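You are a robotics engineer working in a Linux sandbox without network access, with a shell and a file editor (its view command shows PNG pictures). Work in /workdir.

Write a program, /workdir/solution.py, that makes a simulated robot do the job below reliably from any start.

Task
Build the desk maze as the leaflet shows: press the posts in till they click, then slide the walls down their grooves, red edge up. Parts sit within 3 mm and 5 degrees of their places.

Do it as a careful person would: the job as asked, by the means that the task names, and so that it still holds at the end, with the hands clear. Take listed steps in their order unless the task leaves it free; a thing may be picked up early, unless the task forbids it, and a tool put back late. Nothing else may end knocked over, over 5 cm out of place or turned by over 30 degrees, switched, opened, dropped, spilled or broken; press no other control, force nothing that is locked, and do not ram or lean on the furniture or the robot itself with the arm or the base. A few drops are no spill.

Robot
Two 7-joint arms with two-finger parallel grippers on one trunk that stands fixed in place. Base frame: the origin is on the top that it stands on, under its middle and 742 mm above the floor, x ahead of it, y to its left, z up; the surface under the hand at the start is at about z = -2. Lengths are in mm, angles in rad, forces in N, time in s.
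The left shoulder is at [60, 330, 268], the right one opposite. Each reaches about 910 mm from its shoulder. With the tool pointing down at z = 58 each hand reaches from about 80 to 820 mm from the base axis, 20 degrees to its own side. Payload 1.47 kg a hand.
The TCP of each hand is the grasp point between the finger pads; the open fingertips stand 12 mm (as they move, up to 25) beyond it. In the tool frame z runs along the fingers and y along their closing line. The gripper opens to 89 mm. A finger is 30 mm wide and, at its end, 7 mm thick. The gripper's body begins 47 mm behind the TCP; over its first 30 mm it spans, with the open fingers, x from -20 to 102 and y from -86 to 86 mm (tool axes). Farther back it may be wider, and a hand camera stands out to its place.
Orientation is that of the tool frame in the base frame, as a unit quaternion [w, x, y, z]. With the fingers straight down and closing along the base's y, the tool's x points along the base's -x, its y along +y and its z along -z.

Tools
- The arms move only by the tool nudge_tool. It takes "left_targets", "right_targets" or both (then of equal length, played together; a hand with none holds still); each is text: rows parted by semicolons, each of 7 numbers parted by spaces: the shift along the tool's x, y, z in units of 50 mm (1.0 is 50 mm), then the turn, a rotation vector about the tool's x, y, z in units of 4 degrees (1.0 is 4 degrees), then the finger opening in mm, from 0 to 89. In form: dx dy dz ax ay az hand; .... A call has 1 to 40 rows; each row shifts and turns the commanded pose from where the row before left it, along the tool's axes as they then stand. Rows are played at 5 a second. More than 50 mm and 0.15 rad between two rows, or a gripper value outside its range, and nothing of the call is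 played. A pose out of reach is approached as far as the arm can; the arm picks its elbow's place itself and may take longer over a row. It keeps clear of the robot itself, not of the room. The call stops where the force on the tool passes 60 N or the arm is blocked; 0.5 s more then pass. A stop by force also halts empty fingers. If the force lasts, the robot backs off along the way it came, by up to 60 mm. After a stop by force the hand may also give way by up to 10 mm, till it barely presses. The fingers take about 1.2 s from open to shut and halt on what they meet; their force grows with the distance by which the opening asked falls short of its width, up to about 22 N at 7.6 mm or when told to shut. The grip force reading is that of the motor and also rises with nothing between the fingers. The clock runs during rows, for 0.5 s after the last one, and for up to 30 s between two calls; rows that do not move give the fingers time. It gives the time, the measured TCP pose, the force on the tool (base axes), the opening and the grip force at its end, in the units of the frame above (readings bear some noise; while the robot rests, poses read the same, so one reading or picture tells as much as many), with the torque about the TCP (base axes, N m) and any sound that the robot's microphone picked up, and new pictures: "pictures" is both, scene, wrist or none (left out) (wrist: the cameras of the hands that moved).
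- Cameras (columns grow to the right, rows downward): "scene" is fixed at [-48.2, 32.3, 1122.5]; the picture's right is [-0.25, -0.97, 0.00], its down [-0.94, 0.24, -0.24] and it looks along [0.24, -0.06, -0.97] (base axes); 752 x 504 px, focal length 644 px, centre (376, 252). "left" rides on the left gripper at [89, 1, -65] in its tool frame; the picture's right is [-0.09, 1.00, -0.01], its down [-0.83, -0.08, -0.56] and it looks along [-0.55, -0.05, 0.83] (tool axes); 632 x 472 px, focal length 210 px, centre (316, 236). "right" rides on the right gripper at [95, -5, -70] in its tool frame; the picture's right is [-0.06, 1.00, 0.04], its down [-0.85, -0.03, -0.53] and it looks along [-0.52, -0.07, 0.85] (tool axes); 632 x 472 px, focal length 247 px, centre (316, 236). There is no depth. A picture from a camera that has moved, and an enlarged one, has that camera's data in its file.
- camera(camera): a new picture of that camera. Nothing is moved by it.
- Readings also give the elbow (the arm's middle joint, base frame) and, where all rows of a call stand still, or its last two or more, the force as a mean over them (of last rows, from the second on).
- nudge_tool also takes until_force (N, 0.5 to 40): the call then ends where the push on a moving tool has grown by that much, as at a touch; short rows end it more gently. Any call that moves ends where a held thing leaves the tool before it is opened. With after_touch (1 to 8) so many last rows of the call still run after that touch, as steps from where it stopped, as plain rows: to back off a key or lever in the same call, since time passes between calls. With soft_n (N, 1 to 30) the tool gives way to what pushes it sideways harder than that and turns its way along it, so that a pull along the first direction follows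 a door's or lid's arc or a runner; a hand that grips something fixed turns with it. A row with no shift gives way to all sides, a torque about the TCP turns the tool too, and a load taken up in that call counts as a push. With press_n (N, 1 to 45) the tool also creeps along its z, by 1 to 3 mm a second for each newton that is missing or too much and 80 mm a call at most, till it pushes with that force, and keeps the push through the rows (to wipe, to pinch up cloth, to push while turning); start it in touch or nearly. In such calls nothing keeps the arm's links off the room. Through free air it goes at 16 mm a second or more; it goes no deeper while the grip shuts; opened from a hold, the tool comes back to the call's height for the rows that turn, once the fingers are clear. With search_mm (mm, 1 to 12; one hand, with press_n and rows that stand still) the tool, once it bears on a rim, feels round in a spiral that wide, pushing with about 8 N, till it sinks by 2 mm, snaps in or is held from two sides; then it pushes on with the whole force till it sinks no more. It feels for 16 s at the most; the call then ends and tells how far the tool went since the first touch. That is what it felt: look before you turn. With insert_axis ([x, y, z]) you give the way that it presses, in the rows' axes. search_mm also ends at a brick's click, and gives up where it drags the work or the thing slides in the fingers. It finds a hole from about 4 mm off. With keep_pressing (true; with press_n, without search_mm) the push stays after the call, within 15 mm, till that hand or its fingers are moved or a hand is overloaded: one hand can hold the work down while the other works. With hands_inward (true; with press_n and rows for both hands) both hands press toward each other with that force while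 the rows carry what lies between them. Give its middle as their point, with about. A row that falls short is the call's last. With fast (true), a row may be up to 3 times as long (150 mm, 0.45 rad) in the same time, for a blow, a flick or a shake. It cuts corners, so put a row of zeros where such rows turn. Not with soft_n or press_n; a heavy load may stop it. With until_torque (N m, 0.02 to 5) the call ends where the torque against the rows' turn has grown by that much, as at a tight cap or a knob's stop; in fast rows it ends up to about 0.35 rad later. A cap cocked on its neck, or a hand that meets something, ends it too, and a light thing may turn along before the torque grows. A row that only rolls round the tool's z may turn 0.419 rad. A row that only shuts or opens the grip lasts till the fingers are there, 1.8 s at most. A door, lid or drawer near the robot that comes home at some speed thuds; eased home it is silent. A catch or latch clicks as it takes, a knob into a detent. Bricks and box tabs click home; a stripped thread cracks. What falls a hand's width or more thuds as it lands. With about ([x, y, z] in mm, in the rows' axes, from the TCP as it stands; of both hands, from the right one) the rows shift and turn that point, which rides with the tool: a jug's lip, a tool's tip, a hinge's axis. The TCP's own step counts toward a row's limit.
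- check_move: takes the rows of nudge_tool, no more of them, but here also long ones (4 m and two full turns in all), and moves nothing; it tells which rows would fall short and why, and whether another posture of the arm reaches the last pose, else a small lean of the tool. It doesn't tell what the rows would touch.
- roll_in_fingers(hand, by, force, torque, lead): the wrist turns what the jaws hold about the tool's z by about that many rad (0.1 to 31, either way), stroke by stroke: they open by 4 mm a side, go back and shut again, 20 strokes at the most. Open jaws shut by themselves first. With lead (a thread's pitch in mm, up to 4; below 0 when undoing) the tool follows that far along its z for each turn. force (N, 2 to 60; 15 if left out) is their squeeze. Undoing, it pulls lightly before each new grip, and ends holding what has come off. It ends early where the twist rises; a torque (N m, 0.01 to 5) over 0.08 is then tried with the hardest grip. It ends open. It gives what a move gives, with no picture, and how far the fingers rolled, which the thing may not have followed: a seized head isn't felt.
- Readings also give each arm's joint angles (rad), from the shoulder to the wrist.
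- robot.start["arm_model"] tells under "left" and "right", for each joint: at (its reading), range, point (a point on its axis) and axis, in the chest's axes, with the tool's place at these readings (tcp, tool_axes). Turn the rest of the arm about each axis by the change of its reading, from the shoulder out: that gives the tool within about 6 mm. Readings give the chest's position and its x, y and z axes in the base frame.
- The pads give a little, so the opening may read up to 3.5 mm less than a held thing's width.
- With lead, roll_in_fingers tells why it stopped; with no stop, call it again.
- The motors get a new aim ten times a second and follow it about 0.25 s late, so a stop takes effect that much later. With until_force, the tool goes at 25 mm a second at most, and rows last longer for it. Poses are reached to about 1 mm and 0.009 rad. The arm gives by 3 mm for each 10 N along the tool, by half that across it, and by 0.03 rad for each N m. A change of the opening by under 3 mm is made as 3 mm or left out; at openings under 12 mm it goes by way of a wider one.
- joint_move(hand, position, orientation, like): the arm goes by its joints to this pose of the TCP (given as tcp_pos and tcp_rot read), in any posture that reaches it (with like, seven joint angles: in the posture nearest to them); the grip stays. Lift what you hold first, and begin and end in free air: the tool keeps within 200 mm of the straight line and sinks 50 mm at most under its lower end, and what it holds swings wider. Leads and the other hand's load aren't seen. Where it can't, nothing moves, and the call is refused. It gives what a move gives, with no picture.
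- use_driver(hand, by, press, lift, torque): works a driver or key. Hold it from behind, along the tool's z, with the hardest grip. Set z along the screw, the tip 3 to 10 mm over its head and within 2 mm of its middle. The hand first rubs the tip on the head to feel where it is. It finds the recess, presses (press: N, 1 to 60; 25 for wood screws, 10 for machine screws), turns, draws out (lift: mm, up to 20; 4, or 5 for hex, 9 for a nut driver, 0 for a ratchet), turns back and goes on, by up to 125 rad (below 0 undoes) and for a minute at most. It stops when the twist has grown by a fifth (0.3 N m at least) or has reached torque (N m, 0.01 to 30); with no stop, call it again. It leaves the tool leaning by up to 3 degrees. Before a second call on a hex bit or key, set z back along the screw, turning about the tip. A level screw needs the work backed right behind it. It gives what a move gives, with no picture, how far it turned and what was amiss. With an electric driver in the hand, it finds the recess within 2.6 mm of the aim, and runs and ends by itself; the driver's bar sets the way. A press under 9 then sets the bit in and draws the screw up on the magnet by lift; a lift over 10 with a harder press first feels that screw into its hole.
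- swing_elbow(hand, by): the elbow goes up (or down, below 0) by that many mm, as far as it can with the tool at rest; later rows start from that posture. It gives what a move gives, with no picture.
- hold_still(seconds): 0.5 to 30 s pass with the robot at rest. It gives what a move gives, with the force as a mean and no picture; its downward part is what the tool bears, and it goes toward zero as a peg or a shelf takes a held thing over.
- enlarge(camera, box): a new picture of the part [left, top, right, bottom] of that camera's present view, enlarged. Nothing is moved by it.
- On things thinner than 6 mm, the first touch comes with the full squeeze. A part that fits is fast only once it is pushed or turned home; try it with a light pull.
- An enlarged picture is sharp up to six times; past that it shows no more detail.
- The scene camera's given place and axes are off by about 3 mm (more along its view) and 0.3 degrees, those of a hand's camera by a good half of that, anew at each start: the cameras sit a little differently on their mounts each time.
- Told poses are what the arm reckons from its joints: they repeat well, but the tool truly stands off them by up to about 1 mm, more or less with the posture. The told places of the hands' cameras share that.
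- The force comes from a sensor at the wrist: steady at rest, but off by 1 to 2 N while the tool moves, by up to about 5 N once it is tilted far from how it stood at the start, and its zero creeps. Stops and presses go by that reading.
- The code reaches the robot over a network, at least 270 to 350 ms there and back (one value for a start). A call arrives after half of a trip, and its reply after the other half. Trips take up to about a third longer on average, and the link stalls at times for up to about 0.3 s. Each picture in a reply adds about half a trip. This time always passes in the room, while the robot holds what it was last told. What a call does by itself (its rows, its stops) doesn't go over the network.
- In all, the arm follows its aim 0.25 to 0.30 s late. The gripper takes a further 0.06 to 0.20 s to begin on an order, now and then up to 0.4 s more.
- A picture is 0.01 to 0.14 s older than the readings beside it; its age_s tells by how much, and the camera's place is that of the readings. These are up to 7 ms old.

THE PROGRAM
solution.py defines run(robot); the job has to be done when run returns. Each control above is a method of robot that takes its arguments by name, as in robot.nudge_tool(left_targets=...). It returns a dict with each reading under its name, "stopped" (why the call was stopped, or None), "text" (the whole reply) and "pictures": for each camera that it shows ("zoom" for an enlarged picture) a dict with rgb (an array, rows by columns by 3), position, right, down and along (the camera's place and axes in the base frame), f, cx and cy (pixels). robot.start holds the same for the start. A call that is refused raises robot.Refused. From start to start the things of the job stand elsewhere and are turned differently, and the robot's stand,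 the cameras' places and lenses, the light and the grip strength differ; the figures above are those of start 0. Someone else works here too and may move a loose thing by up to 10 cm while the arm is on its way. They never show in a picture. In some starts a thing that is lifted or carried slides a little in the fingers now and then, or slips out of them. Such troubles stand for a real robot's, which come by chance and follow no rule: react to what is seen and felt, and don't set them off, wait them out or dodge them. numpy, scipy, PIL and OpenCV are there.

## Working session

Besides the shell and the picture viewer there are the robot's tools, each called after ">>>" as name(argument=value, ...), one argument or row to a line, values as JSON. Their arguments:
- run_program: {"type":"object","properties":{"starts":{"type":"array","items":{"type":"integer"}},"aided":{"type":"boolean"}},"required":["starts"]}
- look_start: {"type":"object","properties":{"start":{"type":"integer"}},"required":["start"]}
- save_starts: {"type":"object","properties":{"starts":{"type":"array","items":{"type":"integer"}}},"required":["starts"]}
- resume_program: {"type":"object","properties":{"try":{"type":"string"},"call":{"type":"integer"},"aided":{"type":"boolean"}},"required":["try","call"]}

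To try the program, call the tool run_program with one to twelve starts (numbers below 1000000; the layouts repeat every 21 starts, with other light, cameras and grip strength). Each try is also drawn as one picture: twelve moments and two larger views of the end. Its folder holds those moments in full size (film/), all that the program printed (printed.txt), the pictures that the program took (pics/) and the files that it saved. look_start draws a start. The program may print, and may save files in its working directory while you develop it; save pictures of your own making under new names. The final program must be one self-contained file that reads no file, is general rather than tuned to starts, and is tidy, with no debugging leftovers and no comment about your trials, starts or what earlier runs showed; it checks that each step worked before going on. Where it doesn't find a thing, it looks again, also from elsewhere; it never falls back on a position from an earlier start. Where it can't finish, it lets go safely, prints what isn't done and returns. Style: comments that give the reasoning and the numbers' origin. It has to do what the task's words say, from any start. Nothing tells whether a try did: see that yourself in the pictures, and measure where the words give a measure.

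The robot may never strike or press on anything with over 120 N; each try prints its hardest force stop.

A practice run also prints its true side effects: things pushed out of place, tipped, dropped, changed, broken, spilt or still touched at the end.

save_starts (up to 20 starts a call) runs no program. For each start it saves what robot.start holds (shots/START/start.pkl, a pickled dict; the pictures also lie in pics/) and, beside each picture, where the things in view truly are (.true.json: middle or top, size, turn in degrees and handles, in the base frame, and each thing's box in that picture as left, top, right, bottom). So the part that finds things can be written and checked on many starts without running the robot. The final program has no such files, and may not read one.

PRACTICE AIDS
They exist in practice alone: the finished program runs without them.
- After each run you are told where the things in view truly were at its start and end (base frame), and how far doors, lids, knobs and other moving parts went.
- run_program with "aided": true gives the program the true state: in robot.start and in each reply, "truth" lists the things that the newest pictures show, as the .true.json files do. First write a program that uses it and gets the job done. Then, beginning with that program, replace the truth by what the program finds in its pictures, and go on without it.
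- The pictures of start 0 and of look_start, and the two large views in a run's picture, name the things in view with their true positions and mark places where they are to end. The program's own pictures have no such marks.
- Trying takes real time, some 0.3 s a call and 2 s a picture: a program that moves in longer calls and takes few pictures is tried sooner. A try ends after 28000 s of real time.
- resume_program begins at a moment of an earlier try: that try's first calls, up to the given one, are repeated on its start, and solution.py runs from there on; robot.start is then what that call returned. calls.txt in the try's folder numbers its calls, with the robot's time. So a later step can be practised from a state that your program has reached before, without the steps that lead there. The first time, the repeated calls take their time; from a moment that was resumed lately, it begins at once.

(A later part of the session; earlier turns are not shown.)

```bash
cd /workdir; cat src/p8*.py
```

```text
# ---------------------------------------------------------------------------- the job

class Builder:
    """Carries out the job step by step, looking and feeling as it goes."""

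    def __init__(self, robot):
        self.arms = {hand: Arm(robot, hand) for hand in HANDS}
        self.planner = Planner(self.arms)
        self.desk = None
        self.plan = []
        self.losses = []  # places near which a part was last known to be
        self.searches = 0
        self.unchecked = None  # (arm, pose, felt or heard to go home) of a part just let go of

    # Getting about

    def travel(self, arm, tool, joints):
        """Bring a hand to a pose in free air."""
        near = np.abs(joints - arm.joints).max() < 0.3 and apart(arm.tool, tool) < 40
        if self.desk is None:  # before the survey the hands stay high
            arm.swing(tool, joints)
        elif near:
            arm.glide(tool)
        else:
            start, end, last = self.planner.route(arm, tool, joints)
            if start[2, 3] > arm.tool[2, 3] + 5:
                arm.rise(start[2, 3] - arm.tool[2, 3])
            arm.swing(end, last)
            if end[2, 3] > tool[2, 3] + 1:
                arm.glide(tool)

    def rest(self, arm, number=0):
        tool, joints = self.planner.rests[arm.hand][number]
        if np.abs(joints - arm.joints).max() > 0.3 or np.linalg.norm((tool - arm.tool)[:3, 3]) > 10:
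            self.travel(arm, tool, joints)

    def go(self, way):
        self.rest(self.arms[OTHER[way.arm.hand]], way.rest)
        self.travel(way.arm, way.hover, way.joints)

    def look_from(self, arm, tool):
        """A picture from a pose well above the table, or None if the arm cannot get there."""
        joints = arm.chain.posture(tool)
        if joints is None:
            return None
        self.travel(arm, tool, joints)
        return arm.look()

    # Finding things

    def survey(self):
        """Find the board, calibrate the cameras on it, and take note of all else."""
        for arm in self.arms.values():
            arm.grip(WIDE)
            if arm.tool[2, 3] < 290:
                arm.rise(300 - arm.tool[2, 3])
            self.rest(arm)
        views, board = [], None
        # Each hand looks over its half of the table, inward and outward; then again from elsewhere.
        for ahead, height in ((300, 300), (350, 260), (320, 340)):
            for hand, arm in self.arms.items():
                for aside, heading in ((430, -90), (200, -90), (380, 100)):
                    tool = downward((ahead, SIDE[hand] * aside, height), SIDE[hand] * heading * DEG)
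                    views += filter(None, [self.look_from(arm, tool)])
                self.rest(arm)
            sightings = [(find_board(view, BOARD_THICK), view) for view in views]
            sightings = [(apart(guess.frame, view.frame), guess) for guess, view in sightings if guess]
            if sightings:
                board = min(sightings, key=lambda sighting: sighting[0])[1]
                break
        if board is None:
            raise Trouble("the board is not to be found")
        board = self.retry(lambda attempt: self.calibrate(board, views, attempt))
        self.desk = self.planner.desk = Desk(board, [arm.chain.shoulder for arm in self.arms.values()], views)
        for view in views:
            self.desk.notice(view, view.on_level(view.centre, view.eye[2] / 2), 380)
        self.plan = self.retry(self.read_leaflet)

    @staticmethod
    def retry(step, attempts=4):
        for attempt in range(attempts - 1):
            try:
                return step(attempt)
            except Trouble as trouble:
                print(f"Looking again: {trouble}")
        return step(attempts - 1)

    def calibrate(self, board, views, attempt):
        """Each hand sees the board from two sides and feels its height; all views are then mended."""
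        close, touched = [], {}
        for hand, arm in self.arms.items():
            self.rest(self.arms[OTHER[hand]])
            for side in (1, -1):
                place = board.frame @ shift(y=10 * side, z=160 + 15 * attempt)
                heading = bearing(place[:3, 3] - arm.chain.shoulder) + SIDE[hand] * (0.8 + 0.1 * attempt)
                close += filter(None, [self.look_from(arm, downward(place[:3, 3], heading + (side < 0) * np.pi))])
            arm.grip(30)
            arm.rise(board.z + fingertip(30) + 22 - arm.tool[2, 3])
            if arm.touch_down(50, force=3.0, step=2.0) < 2:
                raise Trouble("the board is not to be felt")
            touched[hand] = arm.told[2, 3] - fingertip(30)
            arm.opening = WIDE
            arm.rise(200)
        board, corrections = calibrate(close, board, touched)
        views += close
        for hand, arm in self.arms.items():
            arm.offset, arm.mount = corrections[hand]
        for view in views:
            view.frame = corrections[view.hand][0] @ view.told @ corrections[view.hand][1]
        log("board", board.numbers, touched, [(a.offset[:3, 3], a.mount[:3, 3]) for a in self.arms.values()])
        return board

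    def read_leaflet(self, attempt):
        """The walls of the leaflet's plan, in the order of its steps."""
        sheet, bounds = self.desk.leaflet
        arm = self.arms[HANDS[(attempt + 1) % 2]]
        self.rest(self.arms[OTHER[arm.hand]])
        place = self.desk.board.frame @ shift(70 - 25 * attempt, 70, 250)
        self.look_from(arm, downward(place[:3, 3], self.desk.board.yaw + np.pi / 2, -0.55))
        middle = bounds.mean(0)
        for across, up in ((1, 0), (0, 0), (1, 1), (0, 1)):  # quarter by quarter, till the plan shows
            quarter = box((middle[0], bounds[across, 0]), (middle[1], bounds[up, 1]), 0)
            try:
                walls = read_plan(arm.look(apply(sheet, corners(quarter))), sheet)
            except Trouble:
                continue
            if all(edge in walls for edge in EDGES if leaflet_step(edge) > 3):  # a maze is closed all round
                log("plan", [w for w in walls if leaflet_step(w) == 3])
                return sorted(walls, key=leaflet_step)
        raise Trouble("the leaflet's plan is not to be read")

    def look_over(self, point, height=230):
        """Look at a place on the table, from another side than last time."""
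        self.searches += 1
        way = self.planner.viewpoint(np.r_[point[:2], self.desk.board.table], height, 2.4 * self.searches)
        if way is None:
            return None
        self.go(way)
        way.arm.grip(WIDE)
        return way.arm.look()

    def search(self, kind):
        """Look for parts of a kind: where one was lost, then all over the table, till one turns up."""
        desk = self.desk
        before = [part for part in desk.loose if part.rating > SURE]
        places = list(apply(desk.mat.plane, [(side * x, y, 0) for x, y in (
            (330, 60), (300, -140), (500, 120), (500, -140), (130, -220), (70, 20)) for side in (1, -1)]))
        while self.losses or places:
            point = (self.losses or places).pop(0)
            view = self.look_over(point)
            if view:
                desk.notice(view, point, 260, fallen=True)
            if any(part.shape.kind == kind and part.rating > SURE and part not in before for part in desk.loose):
                return

    def find_board_again(self):
        """Measure the board's place anew by its posts' red tops, in case it has been pushed."""
        old = self.desk.board
        view = self.look_over(old.frame[:3, 3], 260)
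        guess = view and find_board(view, old.z)
        guess = Board(*guess.numbers[:4], old.scale) if guess else old
        tops = [(node, find_mark(view, guess, node, True)) for node in self.desk.built["post"] if view]
        tops = [(node, top) for node, top in tops if top is not None]
        if len(tops) >= 3:
            def placed(x):
                return Board(x[0], x[1], old.z, x[2], old.scale)

            self.desk.board = placed(least_squares(
                lambda x: np.ravel([(placed(x).at(node)[:3, 3] - top)[:2] for node, top in tops]),
                guess.numbers[[0, 1, 3]], loss="soft_l1").x)
            log("board again", self.desk.board.numbers)

    def examine(self, arm, part):
        """Find a part's exact pose in an enlarged picture; forget the part if it is not there."""
        desk, shape = self.desk, part.shape
        view = arm.look(apply(part.frame, corners(grown(part.solid, 16)[1])))
        standing = part.frame[2, 2] > 0.9
        # A part that lies may have its red side at either end.
        guesses = [nudged(part.frame, np.eye(3), np.r_[0, 0, 0, 0, 0, yaw])
                   for yaw in ((0,) if upright(part.frame) == 2 else (0, np.pi))]
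        spread = (6, 6, 0.5, 0.005, 0.005, 0.1) if standing else (13, 13, 0.5, 0.02, 0.02, 0.45)
        others = desk.things(but=part)[1:] + desk.stand
        fits = sorted((fit_part(view, shape, guess, np.eye(3), spread, others, standing) for guess in guesses),
                      key=lambda fit: -fit[1])
        frame, share = fits[0]
        log("examine", shape.kind, frame[:3, 3], (frame - part.frame)[:3, 3], [f[1] for f in fits], pic=(view, shape, frame, part.frame))
        if share < 0.5 or (len(fits) > 1 and share < fits[1][1] + 0.08):
            desk.dismiss(part)
            if part.rating > SURE:
                self.losses.append(part.frame[:3, 3])
            raise Trouble(f"there is no {shape.kind} where one was seen")
        part.frame, part.distance, part.rating = frame, 0.0, 2.0

    def inspect(self, arm, also=np.empty((0, 3)), too_high=None):
        """Measure how the part sits in the hand, in a picture that shows the points `also` too."""
        shape, tool = arm.part.shape, arm.tool
        guess, fits = tool @ arm.held, []
        if too_high is not None:
            view = arm.look(np.vstack([apply(guess, corners(grown(arm.part.solid, 5)[1])), also]))
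            ray = guess[:3, 3] - view.eye
            axes = np.column_stack([np.cross(tool[:3, 1], UP), tool[:3, 1], UP])
            frame, share = fit_part(view, shape, shift(*(-too_high * ray / ray[2])) @ guess, axes, (3, 1.4, 0.1, 0.005, 0.08, 0.01))
            log("refit", (inverse(tool) @ frame - arm.held)[:3, 3], rotation_vector(inverse(tool) @ frame @ inverse(arm.held)) / DEG, share, pic=(view, shape, frame, guess, tool))
            if share < 0.4:
                raise Trouble("the post is not to be made out")
            arm.held = inverse(tool) @ frame
            return view
        # One camera tells distance poorly, so a slide is believed only if it fits clearly better.
        for doubt, slide, tilt in ((0.0, 1.4, 0.02), (0.2, 6.0, 0.12), (0.35, 16.0, 0.5)):
            if slide != 6.0:
                view = arm.look(np.vstack([apply(guess, corners(grown(arm.part.solid, max(slide, 5))[1])), also]))
            frame, share = fit_part(view, shape, guess, tool[:3, :3], (slide, 1.4, slide, 0.005, tilt, 0.01))
            log("inspect", shape.kind, slide, (inverse(tool) @ frame - arm.held)[:3, 3], rotation_vector(inverse(tool) @ frame @ inverse(arm.held)) / DEG, share, pic=(view, shape, frame, guess, tool))
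            fits.append((share - doubt, frame))
            if max(fit[0] for fit in fits) > 0.5:
                break
        share, frame = max(fits, key=lambda fit: fit[0])
        if share < 0.35:
            raise Trouble(f"the {shape.kind} in the {arm.hand} hand is not to be made out")
        arm.held = inverse(tool) @ frame
        return view

    # Handling parts

    def choose(self, kind):
        """The part of this kind that is easiest to take: (part, Approach, Grasp), or None."""
        best, limit = None, np.inf
        for part in sorted(self.desk.loose, key=lambda part: part.cost):
            doubt = 0 if part.rating > SURE else 100 - 200 * part.rating
            doubt -= 20 * (self.desk.level(part.frame[:3, 3]) == self.desk.board.z)  # it would be in the way
            if part.shape.kind == kind and doubt < limit:
                choice = self.planner.pick(part, min(limit - doubt, 20))
                part.cost = choice[0].cost + doubt if choice else limit + 1
                if choice:
                    best, limit = (part, *choice), part.cost
        return best

    def fetch(self, kind):
        """Pick up a part of this kind."""
        desk = self.desk
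        choice = None if self.losses else self.choose(kind)
        if choice is None:
            self.search(kind)
            choice = self.choose(kind)
        if choice is None:
            desk.dismissed.clear()
            raise Trouble(f"no {kind} is to be found within reach")
        part, way, grasp = choice
        for _ in range(3):  # a close look may call for another grasp, which needs its own look
            arm = way.arm
            log("fetch", kind, part.frame[:3, 3], part.rating, arm.hand, way.cost, grasp, way.rest, way.joints)
            try:
                self.go(way)
                arm.grip(max(arm.opening, 50))
                desk.notice(arm.look(), part.frame[:3, 3], 130)
                self.examine(arm, part)
                choice = self.planner.pick(part, 20, hovering=arm)
                if choice is None:
                    raise Trouble(f"there is no room to grasp a {kind}")
                way, grasp = choice
                if way.arm is arm and alike(arm.tool, way.hover):
                    return self.take(part, way, grasp)
            except Trouble:
                part.failures.update({arm.hand: 0.4, (arm.hand, grasp): 2, **dict.fromkeys(enumerate(grasp), 0.3)})
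                raise
        raise Trouble(f"no grasp on a {kind} stands up to a second look")

    def take(self, part, way, grasp):
        arm = way.arm
        tool, width, held = grasp_pose(part, grasp)
        log("take", arm.hand, way.cost, grasp, way.rest)
        self.rest(self.arms[OTHER[arm.hand]], way.rest)
        # Fast to just over the tallest things, then feeling the way down between them.
        arm.opening = width + 2 * grasp.gap
        if not arm.reaches(tool):
            raise Trouble(f"the {arm.hand} hand cannot get down to a {part.shape.kind}")
        depth = self.desk.level(part.frame[:3, 3]) + 1.1 * HEIGHT + 42 - tool[2, 3]
        arm.glide(shift(z=depth + 5) @ tool)
        arm.settle(shift(z=depth) @ tool, tolerance=grasp.gap / 6)
        short = arm.touch_down(arm.tool[2, 3] - tool[2, 3], force=4.0)
        if short > 3.5:
            part.distance = np.inf
            raise Trouble("the fingers came down on something")
        arm.grip(0)
        log("gripped", short, arm.width, width, (arm.tool - tool)[:3, 3])
        if not -3.5 < arm.width - width < 1.5:  # the pads give by up to 3.5 mm
            arm.grip(width + 2 * grasp.gap)
            part.distance = np.inf
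            raise Trouble(f"the fingers have missed the {part.shape.kind}")
        self.desk.loose.remove(part)
        missed = (inverse(arm.tool) @ tool)[:3, 3]
        arm.part, arm.held = part, shift(missed[0], 0, missed[2]) @ held
        arm.rise(way.hover[2, 3] - arm.tool[2, 3], step=20)

    def hand_over(self, giver, ways):
        taker = ways[1].arm
        self.travel(giver, ways[0].tool, ways[0].joints)
        self.inspect(giver)
        options = [giver.tool @ relative for _, relative in handovers(giver.part.shape, giver.held, giver.width)]
        target = next((tool for tool in options if alike(ways[1].tool, tool, 0.25)), None)
        if target is None:
            return  # the part has shifted so much that this has to be planned anew
        width = np.ptp(giver.part.shape.bounds[:, 1])
        taker.grip(width + 2 * GAP)
        self.travel(taker, target @ shift(z=-STAND_OFF), ways[1].joints)
        taker.glide(target @ shift(z=-22), step=12)
        taker.glide(target, step=4, until_force=5.0)
        if np.linalg.norm((taker.tool - target)[:3, 3]) > 2.5:
            taker.back_off()
            raise Trouble("the hands have touched")
        taker.grip(0)
        log("taken", taker.width, (inverse(target) @ taker.tool)[:3, 3], rotation_vector(inverse(target) @ taker.tool) / DEG)
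        if not -3.5 < taker.width - width < 1.5:
            taker.grip(width + 2 * GAP)
            taker.back_off()
            raise Trouble("the second hand has missed the part")
        taker.part, taker.held = giver.part, squared(giver.part.shape, inverse(taker.tool) @ giver.tool @ giver.held)
        giver.release()
        giver.back_off()

    def set_down(self, arm):
        """Put the held part on a free spot of the table."""
        way = self.planner.free_spot(arm)
        log("set down", way.tool[:3, 3])
        self.go(way)
        arm.glide(shift(z=25) @ way.tool)
        arm.touch_down(27, force=3.0, step=3.0)
        part = Part(arm.part.shape, way.tool @ arm.held)
        part.rating, part.cost = 2.0, 0.0
        self.desk.loose.append(part)
        arm.release()
        arm.rise(way.hover[2, 3] - arm.tool[2, 3], step=20)

    def press_post(self, way, seat, node):
        """Press the held post into a socket till it clicks."""
        arm, board = way.arm, self.desk.board
        peg, around = PEG * board.scale, apply(board.at(node), corners(box(30, 30, 0)))
        across = way.tool[:3, 1] * np.sign(way.tool[:3, 1] @ (board.frame - seat)[:3, 3])
        beside = shift(*(17 * across + peg * UP)) @ seat
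        arm.glide(shift(z=HEIGHT + 12) @ beside @ inverse(arm.held), step=15)
        if find_mark(self.inspect(arm, around), board, node, False) is None:
            raise Lost("the socket is not where it was")
        # With the peg on the board beside the socket, one picture gives the exact way between them.
        arm.glide(shift(z=8) @ beside @ inverse(arm.held), step=12)
        arm.touch_down(16, force=3.0, step=1.5)
        log("felt", arm.over(beside))
        if abs(arm.over(beside)) > 6:
            raise Trouble("the peg does not touch the board where it should")
        view = self.inspect(arm, around, too_high=arm.over(beside))
        socket = find_mark(view, board, node, False)
        if socket is None:
            raise Trouble("the socket is not to be seen")
        log("socket", node, arm.hand, socket - board.at(node)[:3, 3])
        self.desk.follow(socket - board.at(node)[:3, 3])
        seat = shift(*(socket - seat[:3, 3])[:2]) @ seat
        arm.rise(8)
        arm.glide(shift(z=peg + 9) @ seat @ inverse(arm.held), step=10)
        arm.settle(shift(z=peg + 2) @ seat @ inverse(arm.held))
        log("settled", (arm.tool @ arm.held - seat)[:3, 3], rotation_vector(arm.tool @ arm.held @ inverse(seat)) / DEG)
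        arm.touch_down(arm.over(seat) + 2, force=4.0, step=2.0)
        log("touched", (arm.tool @ arm.held - seat)[:3, 3])
        if not arm.clicked and arm.over(seat) > peg - 2.5:  # the peg stands on the rim
            arm.feel_for_hole(3)
        if not arm.clicked and arm.over(seat) > peg - 1:
            raise Trouble("the peg has not found its socket")
        for force in (15.0, 28.0, 40.0):  # no harder than it takes
            if not arm.clicked:
                arm.press(max(arm.over(seat), 0) + 3, force)
                log("pressed", force, arm.clicked, (arm.tool @ arm.held - seat)[:3, 3], arm.force)
        self.unchecked = arm, seat, arm.clicked
        arm.release()

    def slide_wall(self, way, seat, edge):
        """Slide the held wall down between two posts."""
        arm, board = way.arm, self.desk.board
        height = HEIGHT * board.scale
        # From 50 mm to the side the camera sees both posts past the wall and the fingers.
        aside = 50 * seat[:3, 1] * np.sign(seat[:3, 1] @ (board.frame - seat)[:3, 3])
        arm.glide(shift(*aside) @ shift(z=height + 25) @ way.tool, step=20)
        view = self.inspect(arm, np.vstack([apply(board.at(node, HEIGHT), corners(box(22, 22, 0))) for node in edge]))
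        tops = [find_mark(view, board, node, True, reach=5) for node in edge]
        if any(top is None for top in tops):
            raise Lost("the posts are not where they were")
        log("tops", edge, [top - board.at(n, HEIGHT)[:3, 3] for top, n in zip(tops, edge)])
        self.desk.follow(np.mean(tops, 0) - seat[:3, 3])
        twist = wrap(bearing(tops[1] - tops[0]) - bearing(seat[:, 0]), np.pi)
        seat = shift(*(np.mean(tops, 0) - seat[:3, 3])[:2]) @ seat @ turn(z=twist)
        arm.glide(shift(z=height + 10) @ seat @ inverse(arm.held), step=15)
        arm.settle(shift(z=height + 2) @ seat @ inverse(arm.held))
        log("settled", (arm.tool @ arm.held - seat)[:3, 3], rotation_vector(arm.tool @ arm.held @ inverse(seat)) / DEG)
        arm.touch_down(arm.over(seat) + 2, force=4.0, step=3.0)
        log("lowered", (arm.tool @ arm.held - seat)[:3, 3])
        if arm.over(seat) > height - 5:  # it stands on the posts
            arm.feel_for_hole(2.5)
            log("searched", (arm.tool @ arm.held - seat)[:3, 3])
        if 1.5 < arm.over(seat) < height - 2:
            arm.touch_down(arm.over(seat) + 4, force=12.0, step=3.0)
            log("lowered", arm.over(seat))
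        if arm.over(seat) > height / 2:
            raise Trouble("the wall has not found its grooves")
        self.unchecked = arm, seat, True
        arm.release()

    def sits_right(self, arm, kind, seat):
        """Whether the hand's camera shows a part's red top at its place.

        The camera looks aslant, so a part that stands proud seems to be off to the side.
        """
        shape = self.desk.shapes[kind]
        view = arm.look(apply(seat, corners(grown((seat, shape.bounds), 8)[1])))
        frame, share = fit_part(view, shape, seat, np.eye(3), (3, 3, 0.1, 0.002, 0.002, 0.06), red_only=True)
        off = np.linalg.norm(apply(frame, corners(shape.bounds)) - apply(seat, corners(shape.bounds)), axis=1).max()
        log("sits", kind, (frame - seat)[:3, 3], bearing((inverse(seat) @ frame)[:, 0]) / DEG, off, share, pic=(view, shape, frame, seat))
        return share > 0.55 and off < 1.6

    def push_home(self, arm, kind, seat):
        """Press on a part's top with shut fingertips; returns whether they feel it at its height."""
        arm.grip(0)
        top = seat[:3, 3] + UP * self.desk.shapes[kind].bounds[1, 2]
        tool = downward(top, bearing(-arm.tool[:, 0])) @ shift(z=-fingertip(0))
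        arm.glide(shift(z=25) @ tool, step=15)
        height = arm.touch_down(30, force=3.0, step=2.0) - 5
        if height > -2:
            arm.touch_down(height + 16, force=40.0 if kind == "post" else 20.0, step=2.0)
            arm.rise(tool[2, 3] + max(height, 0) + 5 - (arm.offset @ arm.aim)[2, 3], step=10)
            height = arm.touch_down(arm.tool[2, 3] - tool[2, 3] + 5, force=3.0, step=2.0) - 5
        log("pushed", height)
        arm.rise(40)
        return abs(height) < 1.5

    def check(self, kind, place):
        """See that the part just let go of is home; press it home if it is not."""
        arm, seat, went_home = self.unchecked
        arm.rise(self.desk.board.z + HEIGHT + 65 - arm.tool[2, 3], step=15)
        home = went_home and self.sits_right(arm, kind, seat) or self.push_home(arm, kind, seat)
        self.unchecked = None
        if not home:
            self.losses.append(seat[:3, 3])
            raise Trouble(f"the {kind} has not gone home")
        self.desk.built[kind].append(place)

    def advance(self, kind, place):
        """Take the next step toward having a part at this place."""
        arm = next((arm for arm in self.arms.values() if arm.part), None)
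        if self.unchecked:
            self.check(kind, place)
        elif arm is None:
            self.fetch(kind)
        elif arm.part.setbacks > 3:  # a new grip is worth a try
            self.set_down(arm)
        elif placing := self.planner.placing(arm, place):
            self.go(placing[0])
            (self.press_post if kind == "post" else self.slide_wall)(*placing, place)
        elif meeting := self.planner.meeting(arm):
            self.rest(meeting[1].arm)
            self.hand_over(arm, meeting)
        else:
            self.set_down(arm)

    def recover(self):
        """After trouble: find out what the hands still hold, and lift them clear."""
        for arm in self.arms.values():
            if arm.part:
                arm.rise(0, rest=4)
                arm.part.setbacks += 1
                if arm.width < WIDTH / 3:
                    print(f"A {arm.part.shape.kind} has slipped out of the {arm.hand} hand.")
                    self.losses.append(arm.tool[:3, 3])
                    arm.release()
            if arm.tool[2, 3] < self.desk.board.table + HOVER - 20:
                arm.rise(self.desk.board.table + HOVER - arm.tool[2, 3], step=15)

    def put(self, kind, place):
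        """Keep at it until a part of this kind sits at its place."""
        trouble = None
        for _ in range(40):
            try:
                if trouble:
                    self.recover()
                if isinstance(trouble, Lost):
                    self.find_board_again()
                trouble = None
                self.advance(kind, place)
            except Trouble as error:
                trouble = error
                print(f"Trying again: {error}")
            if place in self.desk.built[kind]:
                log("BUILT", kind, place)
                return
        raise Trouble(f"the {kind} at {place} would not go in")

    def build(self):
        self.survey()
        for node in SOCKETS:
            self.put("post", node)
        for edge in self.plan:
            self.put("wall", edge)

    def finish(self):
        """Put down whatever is still held and take the hands away."""
        for arm in sorted(self.arms.values(), key=lambda arm: arm.part is None):
            try:
                if self.desk:
                    self.recover()
                if arm.part:
                    self.set_down(arm)
                self.rest(arm)
            except Trouble as trouble:
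                print(f"The {arm.hand} hand stays where it is: {trouble}")


def run(robot):
    builder = Builder(robot)
    try:
        builder.build()
        print("The maze is built.")
    except Trouble as trouble:
        built = builder.desk.built if builder.desk else {"post": [], "wall": []}
        print(f"Not finished: {trouble}.")
        print("Posts missing:", [node for node in SOCKETS if node not in built["post"]])
        print("Walls missing:", [edge for edge in builder.plan if edge not in built["wall"]] or "all")
    builder.finish()
```

```bash
cd /workdir/dev; ls; cat mk.py dbg.py sub.py lib.py t9.py sm.py lg.sh; ls ../runs | tail -30
```

```text
base0.py
chk.py
dbg.py
e1.py
e2.py
e3.py
e4.py
e5.py
e6.py
e7.py
kin0.py
lg.sh
lib.py
m2.py
mk.py
model.py
mont.py
sm.py
sub.py
t1.py
t10.py
t11.py
t12.py
t13.py
t14.py
t2.py
t3.py
t4.py
t5.py
t6.py
t7.py
t8.py
t9.py
tile.py
util.py
# python dev/mk.py [final | extra.py]
import sys,glob,re
s=''.join(open(f).read() for f in sorted(glob.glob('/workdir/src/p*.py')))
if sys.argv[1:]==['final']:
    s=''.join(l for l in s.splitlines(True) if not re.match(r'\s*log\(',l))
else:
    s+=open('/workdir/dev/dbg.py').read()+''.join(open(f).read() for f in sys.argv[1:])
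open('/workdir/solution.py','w').write(s); compile(s,'solution.py','exec'); print(s.count('\n'),'lines')


_S = {"t": 0, "n": 0}
import builtins
def print(*a, flush=False):
    with open("log.txt", "a") as f: builtins.print(*(a if flush else ("%6.1f !!" % _S["t"], *a)), file=f)
    if not flush and not str(a[0]).startswith("Trying"): builtins.print(*a)
np.set_printoptions(precision=2, suppress=True, linewidth=200)
def _f(x):
    if isinstance(x, (float, np.floating)): return "%.2f" % x
    if isinstance(x, dict): return _f(list(x.values()))
    if isinstance(x, (list, tuple)): return "(" + ",".join(_f(v) for v in x) + ")"
    if isinstance(x, np.ndarray): return "[" + " ".join("%.2f" % v if abs(v) < 10 else "%.1f" % v for v in x.flat) + "]"
    return str(x)
def log(what, *a, pic=None):
    if what is None:
        r, h = a; _S["t"] = r["t"]
        st = r["stopped"] or ""
        if (r.get("heard") and "snap" != r.get("heard")) or (st and "as much as was asked" not in st):
            print("%6.1f   .. %s %s heard=%s F=%s w=%s" % (r["t"], r[h + "_tcp_pos"], st[:130], r.get("heard"), r[h + "_ft_force"], r[h + "_grip_width"]), flush=True)
        for l in r["text"].split("\n"):
            if l.strip() and not l.startswith(("left_", "right_", "t:", "chest", "left joints allow", "right joints allow", "stopped", "the left tool went", "the right tool went", "heard", "head pan")): print("         >>", l[:200], flush=True)
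        return
    name = ""
    if pic:
        v, shape, frame = pic[:3]; im = np.ascontiguousarray(np.clip(v.rgb, 0, 255).astype(np.uint8)[:, :, ::-1])
        _S["n"] += 1; name = "d%03d" % _S["n"]
        import pickle
        T = [t for t in _S.get("truth") or [] if shape.kind in t["name"]]; tr = None
        if T:
            c = apply(frame, shape.bounds.mean(0)); tr = min(T, key=lambda t: np.linalg.norm(np.array(t["centre"]) - c)); e = np.array(tr["centre"]) - c
            a += ("true", np.round(e @ pic[4][:3, :3] if len(pic) > 4 else e, 1))
        v.truth = tr
        d = dict(v.__dict__); d["rgb"] = cv2.imencode(".jpg", im, [cv2.IMWRITE_JPEG_QUALITY, 97, cv2.IMWRITE_JPEG_SAMPLING_FACTOR, cv2.IMWRITE_JPEG_SAMPLING_FACTOR_444])[1]
        pickle.dump((d, shape.kind, shape.bounds[1, 2] / 18, frame, what, *pic[3:]), open(name + ".pkl", "wb"))
        p, n, r = shape.edges(v, frame)
        for q, rr in zip(v.project(apply(frame, p)), r):
            cv2.circle(im, (int(q[0] * 8), int(q[1] * 8)), 12, [(255,0,0),(255,0,255),(255,255,0)][rr], -1, cv2.LINE_AA, 3)
        cv2.putText(im, name, (4, 20), 0, 0.7, (0, 255, 255), 2); cv2.imwrite(name + ".jpg", im)
    print("%6.1f %s %s %s" % (_S["t"], what, " ".join(_f(x) for x in a), name), flush=True)
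_run = run
def run(robot):
    import traceback
    class R:
        def __getattr__(self, k):
            f = getattr(robot, k)
            if k not in ("enlarge", "camera"): return f
            def g(**kw):
                r = f(**kw); _S["truth"] = r.get("truth"); return r
            return g
    try: _run(R())
    except Exception:
        print(traceback.format_exc()[-700:], flush=True); raise
def sub(p,*pairs):
    import glob
    p=glob.glob('/workdir/src/'+p+'*')[0]; s=open(p).read()
    for a,b in pairs:
        if isinstance(a,tuple):
            assert s.count(a[0])==1,(p,a[0],s.count(a[0])); i=s.index(a[0]); j=s.index(a[1],i) if a[1] else len(s); s=s[:i]+b+s[j:]
        else:
            assert s.count(a)==1,(p,a,s.count(a)); s=s.replace(a,b)
    open(p,'w').write(s)
import glob,pickle,sys,time,json
for _f in sorted(glob.glob('/workdir/src/p*.py')): exec(compile(open(_f).read(),_f,'exec'))
np.set_printoptions(precision=2,suppress=True,linewidth=170)
def data(s):
    L=pickle.load(open(f'/workdir/data/s{s}.pkl','rb')); V={}
    for k,p in L.items():
        if isinstance(p,dict):
            v=View(p); v.hand=k.split('_')[0]; v.tool=pose(*p['tcp']); V[k]=v
            v.screens=[(v.tool,b) for b in finger_boxes(89)] if 'finger_boxes' in globals() else [(v.tool,box(32,(s*43,s*62),(-50,13))) for s in(1,-1)]
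    return L,V
def calib(s):
    L,V=data(s); z=np.mean([L[h+'_touch'][0][2] for h in HANDS])-fingertip(30)
    b=find_board(V['right_p1'],z) or find_board(V['left_p1'],z) or find_board(V['left_v1'],z)
    vs=[V[h+k] for h in HANDS for k in('_c0','_c180')]
    b,c=calibrate(vs,b,{h:L[h+'_touch'][0][2]-fingertip(30) if s!=36 else 7.5 for h in HANDS}); r=getattr(calibrate,'rms',0)
    for v in V.values(): v.frame=c[v.hand][0]@v.told@c[v.hand][1]
    return L,V,b,c,r
def loadpic(f,c=np.eye(4)):
    f=f[:-4] if f.endswith('.png') else f
    p=json.load(open(f+'.json')); p['rgb']=cv2.imread(f+'.png')[:,:,::-1]; return View(p,np.eye(4),c)
def tile(ims,cols,out):
    h=max(i.shape[0] for i in ims); w=max(i.shape[1] for i in ims)
    ims=[cv2.copyMakeBorder(np.ascontiguousarray(np.clip(i,0,255).astype(np.uint8)[:,:,::-1]),0,h-i.shape[0],0,w-i.shape[1],0) for i in ims]
    while len(ims)%cols: ims.append(ims[0]*0)
    cv2.imwrite(out,np.vstack([np.hstack(ims[k:k+cols]) for k in range(0,len(ims),cols)]))
def rayv(v,uv):
    f=(np.array(uv,float)-v.centre)/v.f; return unit(v.frame[:3,:2]@f+v.frame[:3,2])
def tri(*obs):
    A=np.zeros((3,3));b=np.zeros(3)
    for v,uv in obs:
        d=rayv(v,uv);M=np.eye(3)-np.outer(d,d);A+=M;b+=M@v.eye
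    return np.linalg.solve(A,b)
def draw(v,shape,frame,solids=(),im=None,col=None):
    im=np.ascontiguousarray(v.rgb.copy()) if im is None else im
    p,n,r=shape.outline(v,frame,solids)
    for q,rr in zip(v.project(apply(frame,p)),r):
        cv2.circle(im,(int(round(q[0]*8)),int(round(q[1]*8))),10,col or ((0,255,255) if rr else (0,0,255)),-1,cv2.LINE_AA,3)
    return im
class FakeArm:
    def __init__(s,st,h): s.hand=h; s.chain=Chain(st,h); s.part=None; s.joints=s.chain.rest; s.width=12
    solids=Arm.solids
def fake(s):
    D=pickle.load(open('/workdir/data/desks.pkl','rb'))[s]; d=Desk.__new__(Desk); b=d.board=Board(*D['numbers'])
    d.shapes={"post":post_shape(b.scale),"wall":wall_shape(b.scale)}; d.built={"post":list(CORNERS),"wall":[]}; d.stand=D['stand']; d.leaflet=D['leaflet']; d.mat=Mat(b); d.mat.seen=D['seen']
    T=pickle.load(open(f'/workdir/data/s{s}.pkl','rb'))['truth']; d.loose=[]
    for t in T:
        if t['name']=='short wall': p=Part(d.shapes['wall'],shift(*t['centre'][:2],b.table+18*b.scale)@turn(z=t['yaw']*DEG)); p.rating=1; d.loose.append(p)
    for k,f,r in D['loose']:
        if k=='post' and r>0.24: p=Part(d.shapes['post'],f); p.rating=r; d.loose.append(p)
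    st=pickle.load(open('/workdir/shots/0/start.pkl','rb')); pl=Planner({h:FakeArm(st,h) for h in HANDS}); pl.desk=d
    return d,pl
def load(f):
    d,kind,scale,frame,what,*rest=pickle.load(open(f,'rb')); v=View.__new__(View); v.__dict__.update(d); v.rgb=cv2.imdecode(d['rgb'],1)[:,:,::-1].astype(np.float32)
    key=kind,round(scale,4)
    if key not in _SH: _SH[key]=(post_shape if kind=='post' else wall_shape)(scale)
    return v,_SH[key],frame,what,rest
_SH={}
def draw(v,shape,frame,text=''):
    im=np.ascontiguousarray(v.rgb.copy()); p,n,k=shape.edges(v,frame)
    for q,kk in zip(v.project(apply(frame,p)),k): cv2.circle(im,(int(round(q[0]*8)),int(round(q[1]*8))),10,[(0,0,255),(255,0,255),(0,255,255)][kk],-1,cv2.LINE_AA,3)
    cv2.putText(im,text,(4,22),0,0.8,(255,255,0),2); return im
from lib import *
for s in eval(sys.argv[1]):
    d,pl=fake(s); t0=time.time()
    for p in d.loose:
        f=p.frame
        for fl in range(2 if p.shape.kind=='post' else 1):
            p.frame=f@turn(x=fl*np.pi); t=time.time(); r=pl.pick(p)
            if r is None: print(s,p.shape.kind,f[:2,3].round(),'NONE',round(time.time()-t,1))
            elif r[0].cost>2.6: print(s,p.shape.kind,f[:2,3].round(),round(r[0].cost,1),r[0].arm.hand,'lean',round(r[1].lean/DEG),r[1][2:],'rest',r[0].rest,'J3,5',r[0].joints[[2,4]].round(1),round(time.time()-t,1))
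        p.frame=f
import sys,glob,re,collections
for d in sorted(sum([glob.glob('/workdir/runs/'+a+'*') for a in sys.argv[1:]],[])):
    L=open(d+'/log.txt').read().split('\n'); T=collections.OrderedDict(); nb=0; tb=0
    for l in L:
        if ' BUILT ' in l: nb+=1; tb=l.split()[0]
        if '!!' in l and 'missing' not in l and 'is built' not in l:
            m=l.split('!! ')[1].replace('Trying again: ','').replace('; the commanded pose is now the measured one','')[:64]; T.setdefault(m,[]).append(l.split('.')[0].strip())
    print(d.split('/')[-1],'built',nb,'at',tb,'CRASH' if any('Error' in l for l in L) else '')
    for m,t in T.items(): print('   ',m,'x%d'%len(t) if len(t)>4 else '',' '.join(t[:4]))
#!/bin/bash
# lg.sh run t0 t1 [grep -v pattern]
awk -v a=$2 -v b=$3 '{if($1+0>0)t=$1+0} t>=a && t<=b' /workdir/runs/$1/log.txt | grep -v "${4:-XXXX}" | sed 's/  */ /g; s/; the commanded pose.*//; s/Trying again: //' | cut -c1-${W:-135}
009_start28
009_start29
009_start30
009_start31
010_start32
010_start33
010_start34
010_start35
010_start36
010_start37
010_start38
010_start39
010_start40
010_start41
011_start42
012_start42
012_start43
012_start45
013_start43
013_start45
014_start43
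015_start43
016_start46
016_start47
016_start48
016_start49
016_start50
016_start51
017_start51
018_start51
```

View /workdir/start0/pics/000_scene.png

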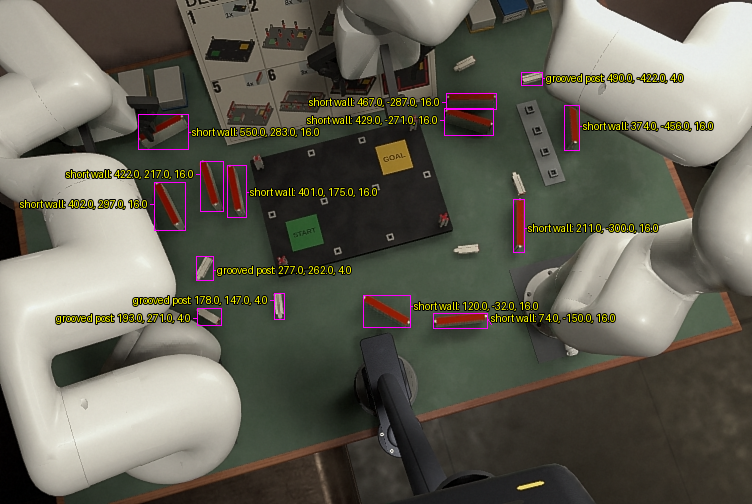

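```bash
cd /workdir/dev; python sm.py 016; ./lg.sh 016_start46 90 330 | head -70; cat t13.py t14.py
```

```text
016_start46 built 7 at 979.9 
    the right arm finds no way x18 395 412 412 412
    the right hand fell short  412
    the socket is not to be seen x5 544 885 896 907
    the left arm finds no way  706 706 706 706
    the left hand cannot get down to a post  767
    there is no post where one was seen x27 995 1017 1173 1190
    no post is to be found within reach  1681 2057 3014
    Not finished: the post at (2, 2) would not go in.  3285
016_start47 built 5 at 1516.5 
    the socket is not to be seen x34 142 153 164 176
    stopped in row 3 (right hand): the held thing left the tool  478
    A post has slipped out of the right hand.  479
    stopped in row 6 (left hand): the held thing left the tool  685
    A post has slipped out of the left hand.  686 1020
    the peg does not touch the board where it should  864
    stopped in row 5 (left hand): the held thing left the tool  1018
    the right hand cannot get down to a post  1162
    the right arm finds no way x39 1544 1550 1556 1563
    Not finished: the post at (3, 1) would not go in.  1779
    The right hand stays where it is: the right arm finds no way  1785
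016_start48 built 14 at 966.8 
    the right arm finds no way  533 609 609 609
    the posts are not where they were x28 816 991 1012 1030
    Not finished: the wall at ((3, 0), (3, 1)) would not go in.  1624
016_start49 built 7 at 881.9 
    the socket is not to be seen x14 292 303 315 326
    the left arm finds no way x12 744 1010 1010 1154
    there is no post where one was seen x29 889 898 904 913
    Not finished: the post at (2, 2) would not go in.  2217
016_start50 built 1 at 187.5 
    the socket is not to be seen  235 246 257 268
    stopped in row 9 (right hand): the force on the tool passed its   334
    the socket is not where it was x5 340 448 467 484
    stopped (right hand): the held thing left the tool  359
    A post has slipped out of the right hand.  361
    there is no post where one was seen x20 532 628 661 708
    Not finished: the post at (2, 0) would not go in.  1438
016_start51 built 10 at 739.1 
    the socket is not to be seen  138 149
    the posts are not where they were x18 766 1124 1142 1159
    the wall has not gone home  816 1268
    there is no wall where one was seen x7 828 945 1063 1306
    Not finished: the wall at ((0, 2), (1, 2)) would not go in.  1983
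 94.0 plan (((1,0),(1,1)),((2,1),(2,2))) 
 94.0 fetch post [430.8 -387.7 6.16] 0.43 right 0.75 (False,0,0.00,-15,6.00) 0 [-0.19 -0.18 0.00 2.51 -0.00 0.81 1.38] 
 100.2 examine post [429.6 -385.1 6.20] [0.80 -1.47 0.05] (0.85,0.26) true [-348.1 444.3 -0.20] d001
 100.2 take right 0.75 (False,0,0.00,-15,6.00) 0 
 110.1 gripped -0.21 12.70 12.81 [0.17 -0.51 -0.36] 
 115.0 inspect post 1.40 [0.08 -0.01 -0.78] [0.00 -0.62 0.07] 0.79 true [51.7 258.2 134.6] d002
 128.6 taken 12.70 [-0.07 0.15 0.49] [0.01 -0.22 -0.10] 
 138.8 inspect post 1.40 [-0.13 0.85 -0.72] [0.03 0.49 0.00] 0.75 true [150.4 17.0 82.4] d003
 143.1 felt 1.81 
 143.1 refit [-0.76 -0.77 1.82] [0.01 0.93 -0.00] 0.78 true [152.0 18.2 32.9] d004
 143.1 socket (1,0) left [1.23 -0.38 0.00] 
 147.1 settled [-0.17 0.06 15.6] [0.20 -0.10 0.04] 
 149.7 touched [0.19 -0.24 1.27] 
 151.7 pressed 15.00 False [0.09 -0.14 1.27] [-0.30 0.30 1.00] 
 154.0 pressed 28.00 True [0.18 -0.10 0.07] [-2.40 6.20 25.0] 
 157.5 sits post [-0.29 0.15 0.00] -0.11 0.34 0.98 true [-149.6 24.3 -25.8] d005
 157.5 BUILT post (1,0) 
 157.5 fetch post [487.0 -427.5 6.16] 0.46 right 0.88 (False,0,0.00,-15,6.00) 0 [-0.25 0.05 0.00 2.26 -0.00 0.84 0.80] 
 169.1 examine post [484.7 -428.9 6.18] [3.83 -5.45 0.03] (0.90,0.46) true [-401.5 480.2 -0.20] d006
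 169.1 take right 0.87 (False,1,0.00,-15,6.00) 0 
 179.2 gripped -0.47 12.70 12.81 [-0.59 0.09 -1.21] 
 189.6 inspect post 1.40 [0.82 -0.26 -0.37] [-0.00 0.12 0.02] 0.84 true [-50.6 -258.7 133.7] d007
 197.5 taken 12.70 [-0.17 -0.38 0.68] [0.05 -0.12 0.07] 
 209.2 inspect post 1.40 [-0.21 -0.23 -0.01] [-0.00 0.03 -0.00] 0.65 true [-150.6 -85.8 83.6] d008
 213.7 felt 0.09 
 213.7 refit [0.14 0.22 0.09] [-0.01 0.28 0.02] 0.89 true [-151.9 -86.7 35.6] d009
 213.7 socket (2,0) left [-0.44 0.49 0.00] 
 220.9 settled [-0.04 0.73 9.84] [0.18 -0.10 0.02] 
 223.1 touched [-0.24 0.63 1.04] 
 225.2 pressed 15.00 False [-0.24 0.33 1.04] [-0.20 -0.60 0.30] 
 227.4 pressed 28.00 True [0.13 0.36 -0.16] [-1.30 5.70 22.8] 
 231.2 sits post [-0.03 0.65 0.00] -0.10 0.67 0.98 true [-132.9 124.4 -25.8] d010
 231.2 BUILT post (2,0) 
 231.2 fetch post [265.1 -284.3 6.16] 0.54 right 3.55 (False,0,0.14,-15,6.00) 0 [0.62 -0.15 -0.29 2.52 2.99 -0.90 -0.44] 
 250.2 examine post [269.4 -274.8 6.20] [4.23 5.45 0.05] (0.67,0.23) true [-185.8 333.2 -0.20] d011
 250.2 take right 2.51 (False,0,0.00,-15,6.00) 0 
 259.7 gripped -0.65 12.70 12.81 [0.47 0.49 0.10] 
 270.7 inspect post 1.40 [-0.39 -0.69 -0.59] [0.01 -0.15 0.09] 0.58 true [52.3 258.9 134.9] d012
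 281.9 taken 12.70 [-0.05 0.40 0.07] [-0.23 -0.22 -0.07] 
 291.4 inspect post 1.40 [0.20 0.10 0.20] [0.03 -0.12 -0.01] 0.79 true [-80.4 158.9 81.9] d013
 295.8 felt 0.97 
 295.8 refit [-1.01 -0.11 0.97] [0.03 0.34 -0.01] 0.87 true [-79.2 158.9 34.7] d014
 295.8 socket (0,1) left [-0.17 -0.46 0.00] 
 300.8 settled [0.23 -0.18 14.4] [-0.15 -0.22 0.05] 
 303.4 touched [0.23 -0.12 1.45] 
 305.3 pressed 15.00 False [0.33 -0.22 1.45] [0.00 -0.10 0.90] 
 307.5 pressed 28.00 True [0.43 -0.48 0.25] [-6.40 3.50 25.1] 
 311.3 sits post [0.09 -0.23 0.00] -0.22 0.28 0.96 true [101.8 128.5 -25.8] d015
 311.3 BUILT post (0,1) 
 311.3 fetch post [446.8 238.0 6.16] 0.34 left 7.35 (False,0,0.00,15,6.00) 0 [0.20 -0.08 -0.00 2.41 0.00 0.82 -2.24] 
 329.7 examine post [445.0 241.7 6.20] [-5.78 -4.43 0.04] (0.91,0.41) true [0.50 -0.10 -0.20] d016
 329.7 take left 2.83 (False,1,0.00,-15,6.00) 0 
exec(open('lib.py').read())
rows=[];ims=[]
for f in sorted(glob.glob('../runs/01[36]*/d*.pkl')):
    v,sh,old,what,rest=load(f)
    if what!='examine' or upright(rest[0])==2 and sh.kind=='post': continue
    t0=time.time(); g=rest[0]; lv=g[2,3]-np.abs(g[2,:3])@sh.size/2
    fr,s=fit_part(v,sh,lying_poses(sh,g,v.eye,[lv],np.arange(-28,29,7)*DEG,False),np.eye(3),(14,14,.5,.02,.02,.15),tries=3); t1=time.time()-t0
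    tr=getattr(v,'truth',None); real=None if '013' in f else bool(tr and np.linalg.norm(np.array(tr['centre'])-g[:3,3])<22)
    s2=t2=0
    if s<0.7 and (real is not False or len(rows)%4==0):
        t0=time.time(); fr,s2=fit_part(v,sh,lying_poses(sh,g,v.eye,[lv],np.arange(-28,29,7)*DEG,True),np.eye(3),(14,14,5,.2,.2,.2),tries=6); t2=time.time()-t0
        if real is not False or s2>0.45: ims.append(draw(v,sh,fr,'%s %.2f %.2f %s'%(f[-11:-4],s,s2,real)))
    rows.append((sh.kind,real,s,s2,t1,t2))
for k in('post','wall'):
    for r in (True,False):
        a=np.array([x[2:] for x in rows if x[0]==k and (x[1] is not False)==r]); print(k,r,len(a),np.percentile(a[:,0],[0,10,25,50,90,100]),np.sort(a[a[:,1]>0,1]),a[:,2].mean(),a[:,3].max())
print(len(ims)); tile([cv2.resize(i,None,fx=.5,fy=.5,interpolation=cv2.INTER_AREA) for i in ims[:20]],5,'../view/a.png')
exec(open('lib.py').read())
rng=np.random.default_rng(0); G=collections.defaultdict(list); last=None; ims=[]
for f in sorted(glob.glob('../runs/01[36]*/d*.pkl')):
    if pickle.load(open(f,'rb'))[4]!='inspect' or 'start50/d02' in f: continue
    v,sh,old,what,(g,tool)=load(f)
    if last is not None and np.allclose(last,g): continue
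    last=g; key=sh.kind+('B' if (inverse(tool)@g)[2,2]<-.7 else 'A')
    if len(G[key])>=45: continue
    A=tool[:3,:3]; rel=lambda a,b:np.r_[((a-b)[:3,3]@A)[[0,2]],rotation_vector(a@inverse(b))@A[:,1]/DEG]
    def wide(g):
        ray=unit(g[:3,3]-v.eye)@A*(1,0,1)
        return fit_part(v,sh,[nudged(g,A,np.r_[d*ray,0,p,0]) for d in (0,-8,8) for p in np.arange(-36,37,6)*DEG],A,(16,1.4,16,.005,.1,.01),tries=3)
    f1,s1=fit_part(v,sh,[g],A,(1.4,1.4,1.4,.005,.02,.01)); f2,s2=wide(g)
    p=rng.uniform(-1,1,3)*(5,5,.15); g3=nudged(g,A,np.r_[p[0],0,p[1],0,p[2],0]); f3,s3=fit_part(v,sh,[g3],A,(1.4,1.4,1.4,.005,.02,.01)); f4,s4=wide(g3)
    fin=f4 if s4>s3+0.1 else f3
    G[key].append([s1,s2-s1,*np.abs(rel(f1,g)),*np.abs(rel(f2,f1)),s3,*np.abs(rel(fin,f1))])
    if s1<0.55 or s2>s1+0.1: ims+=[draw(v,sh,f1,'%s %.2f'%(f[-11:-4],s1)),draw(v,sh,f2,'%.2f %s'%(s2,rel(f2,g).round(1)))]
print('s1 s2-s1 | tight dx dz dp | wide dx dz dp | s3 | final')
for k,a in G.items(): print(k,len(a)); print(np.percentile(a,[0,10,50,90,100],axis=0))
print(len(ims)); tile([cv2.resize(i,None,fx=.6,fy=.6,interpolation=cv2.INTER_AREA) for i in ims[:12]],4,'../view/a.png')
```

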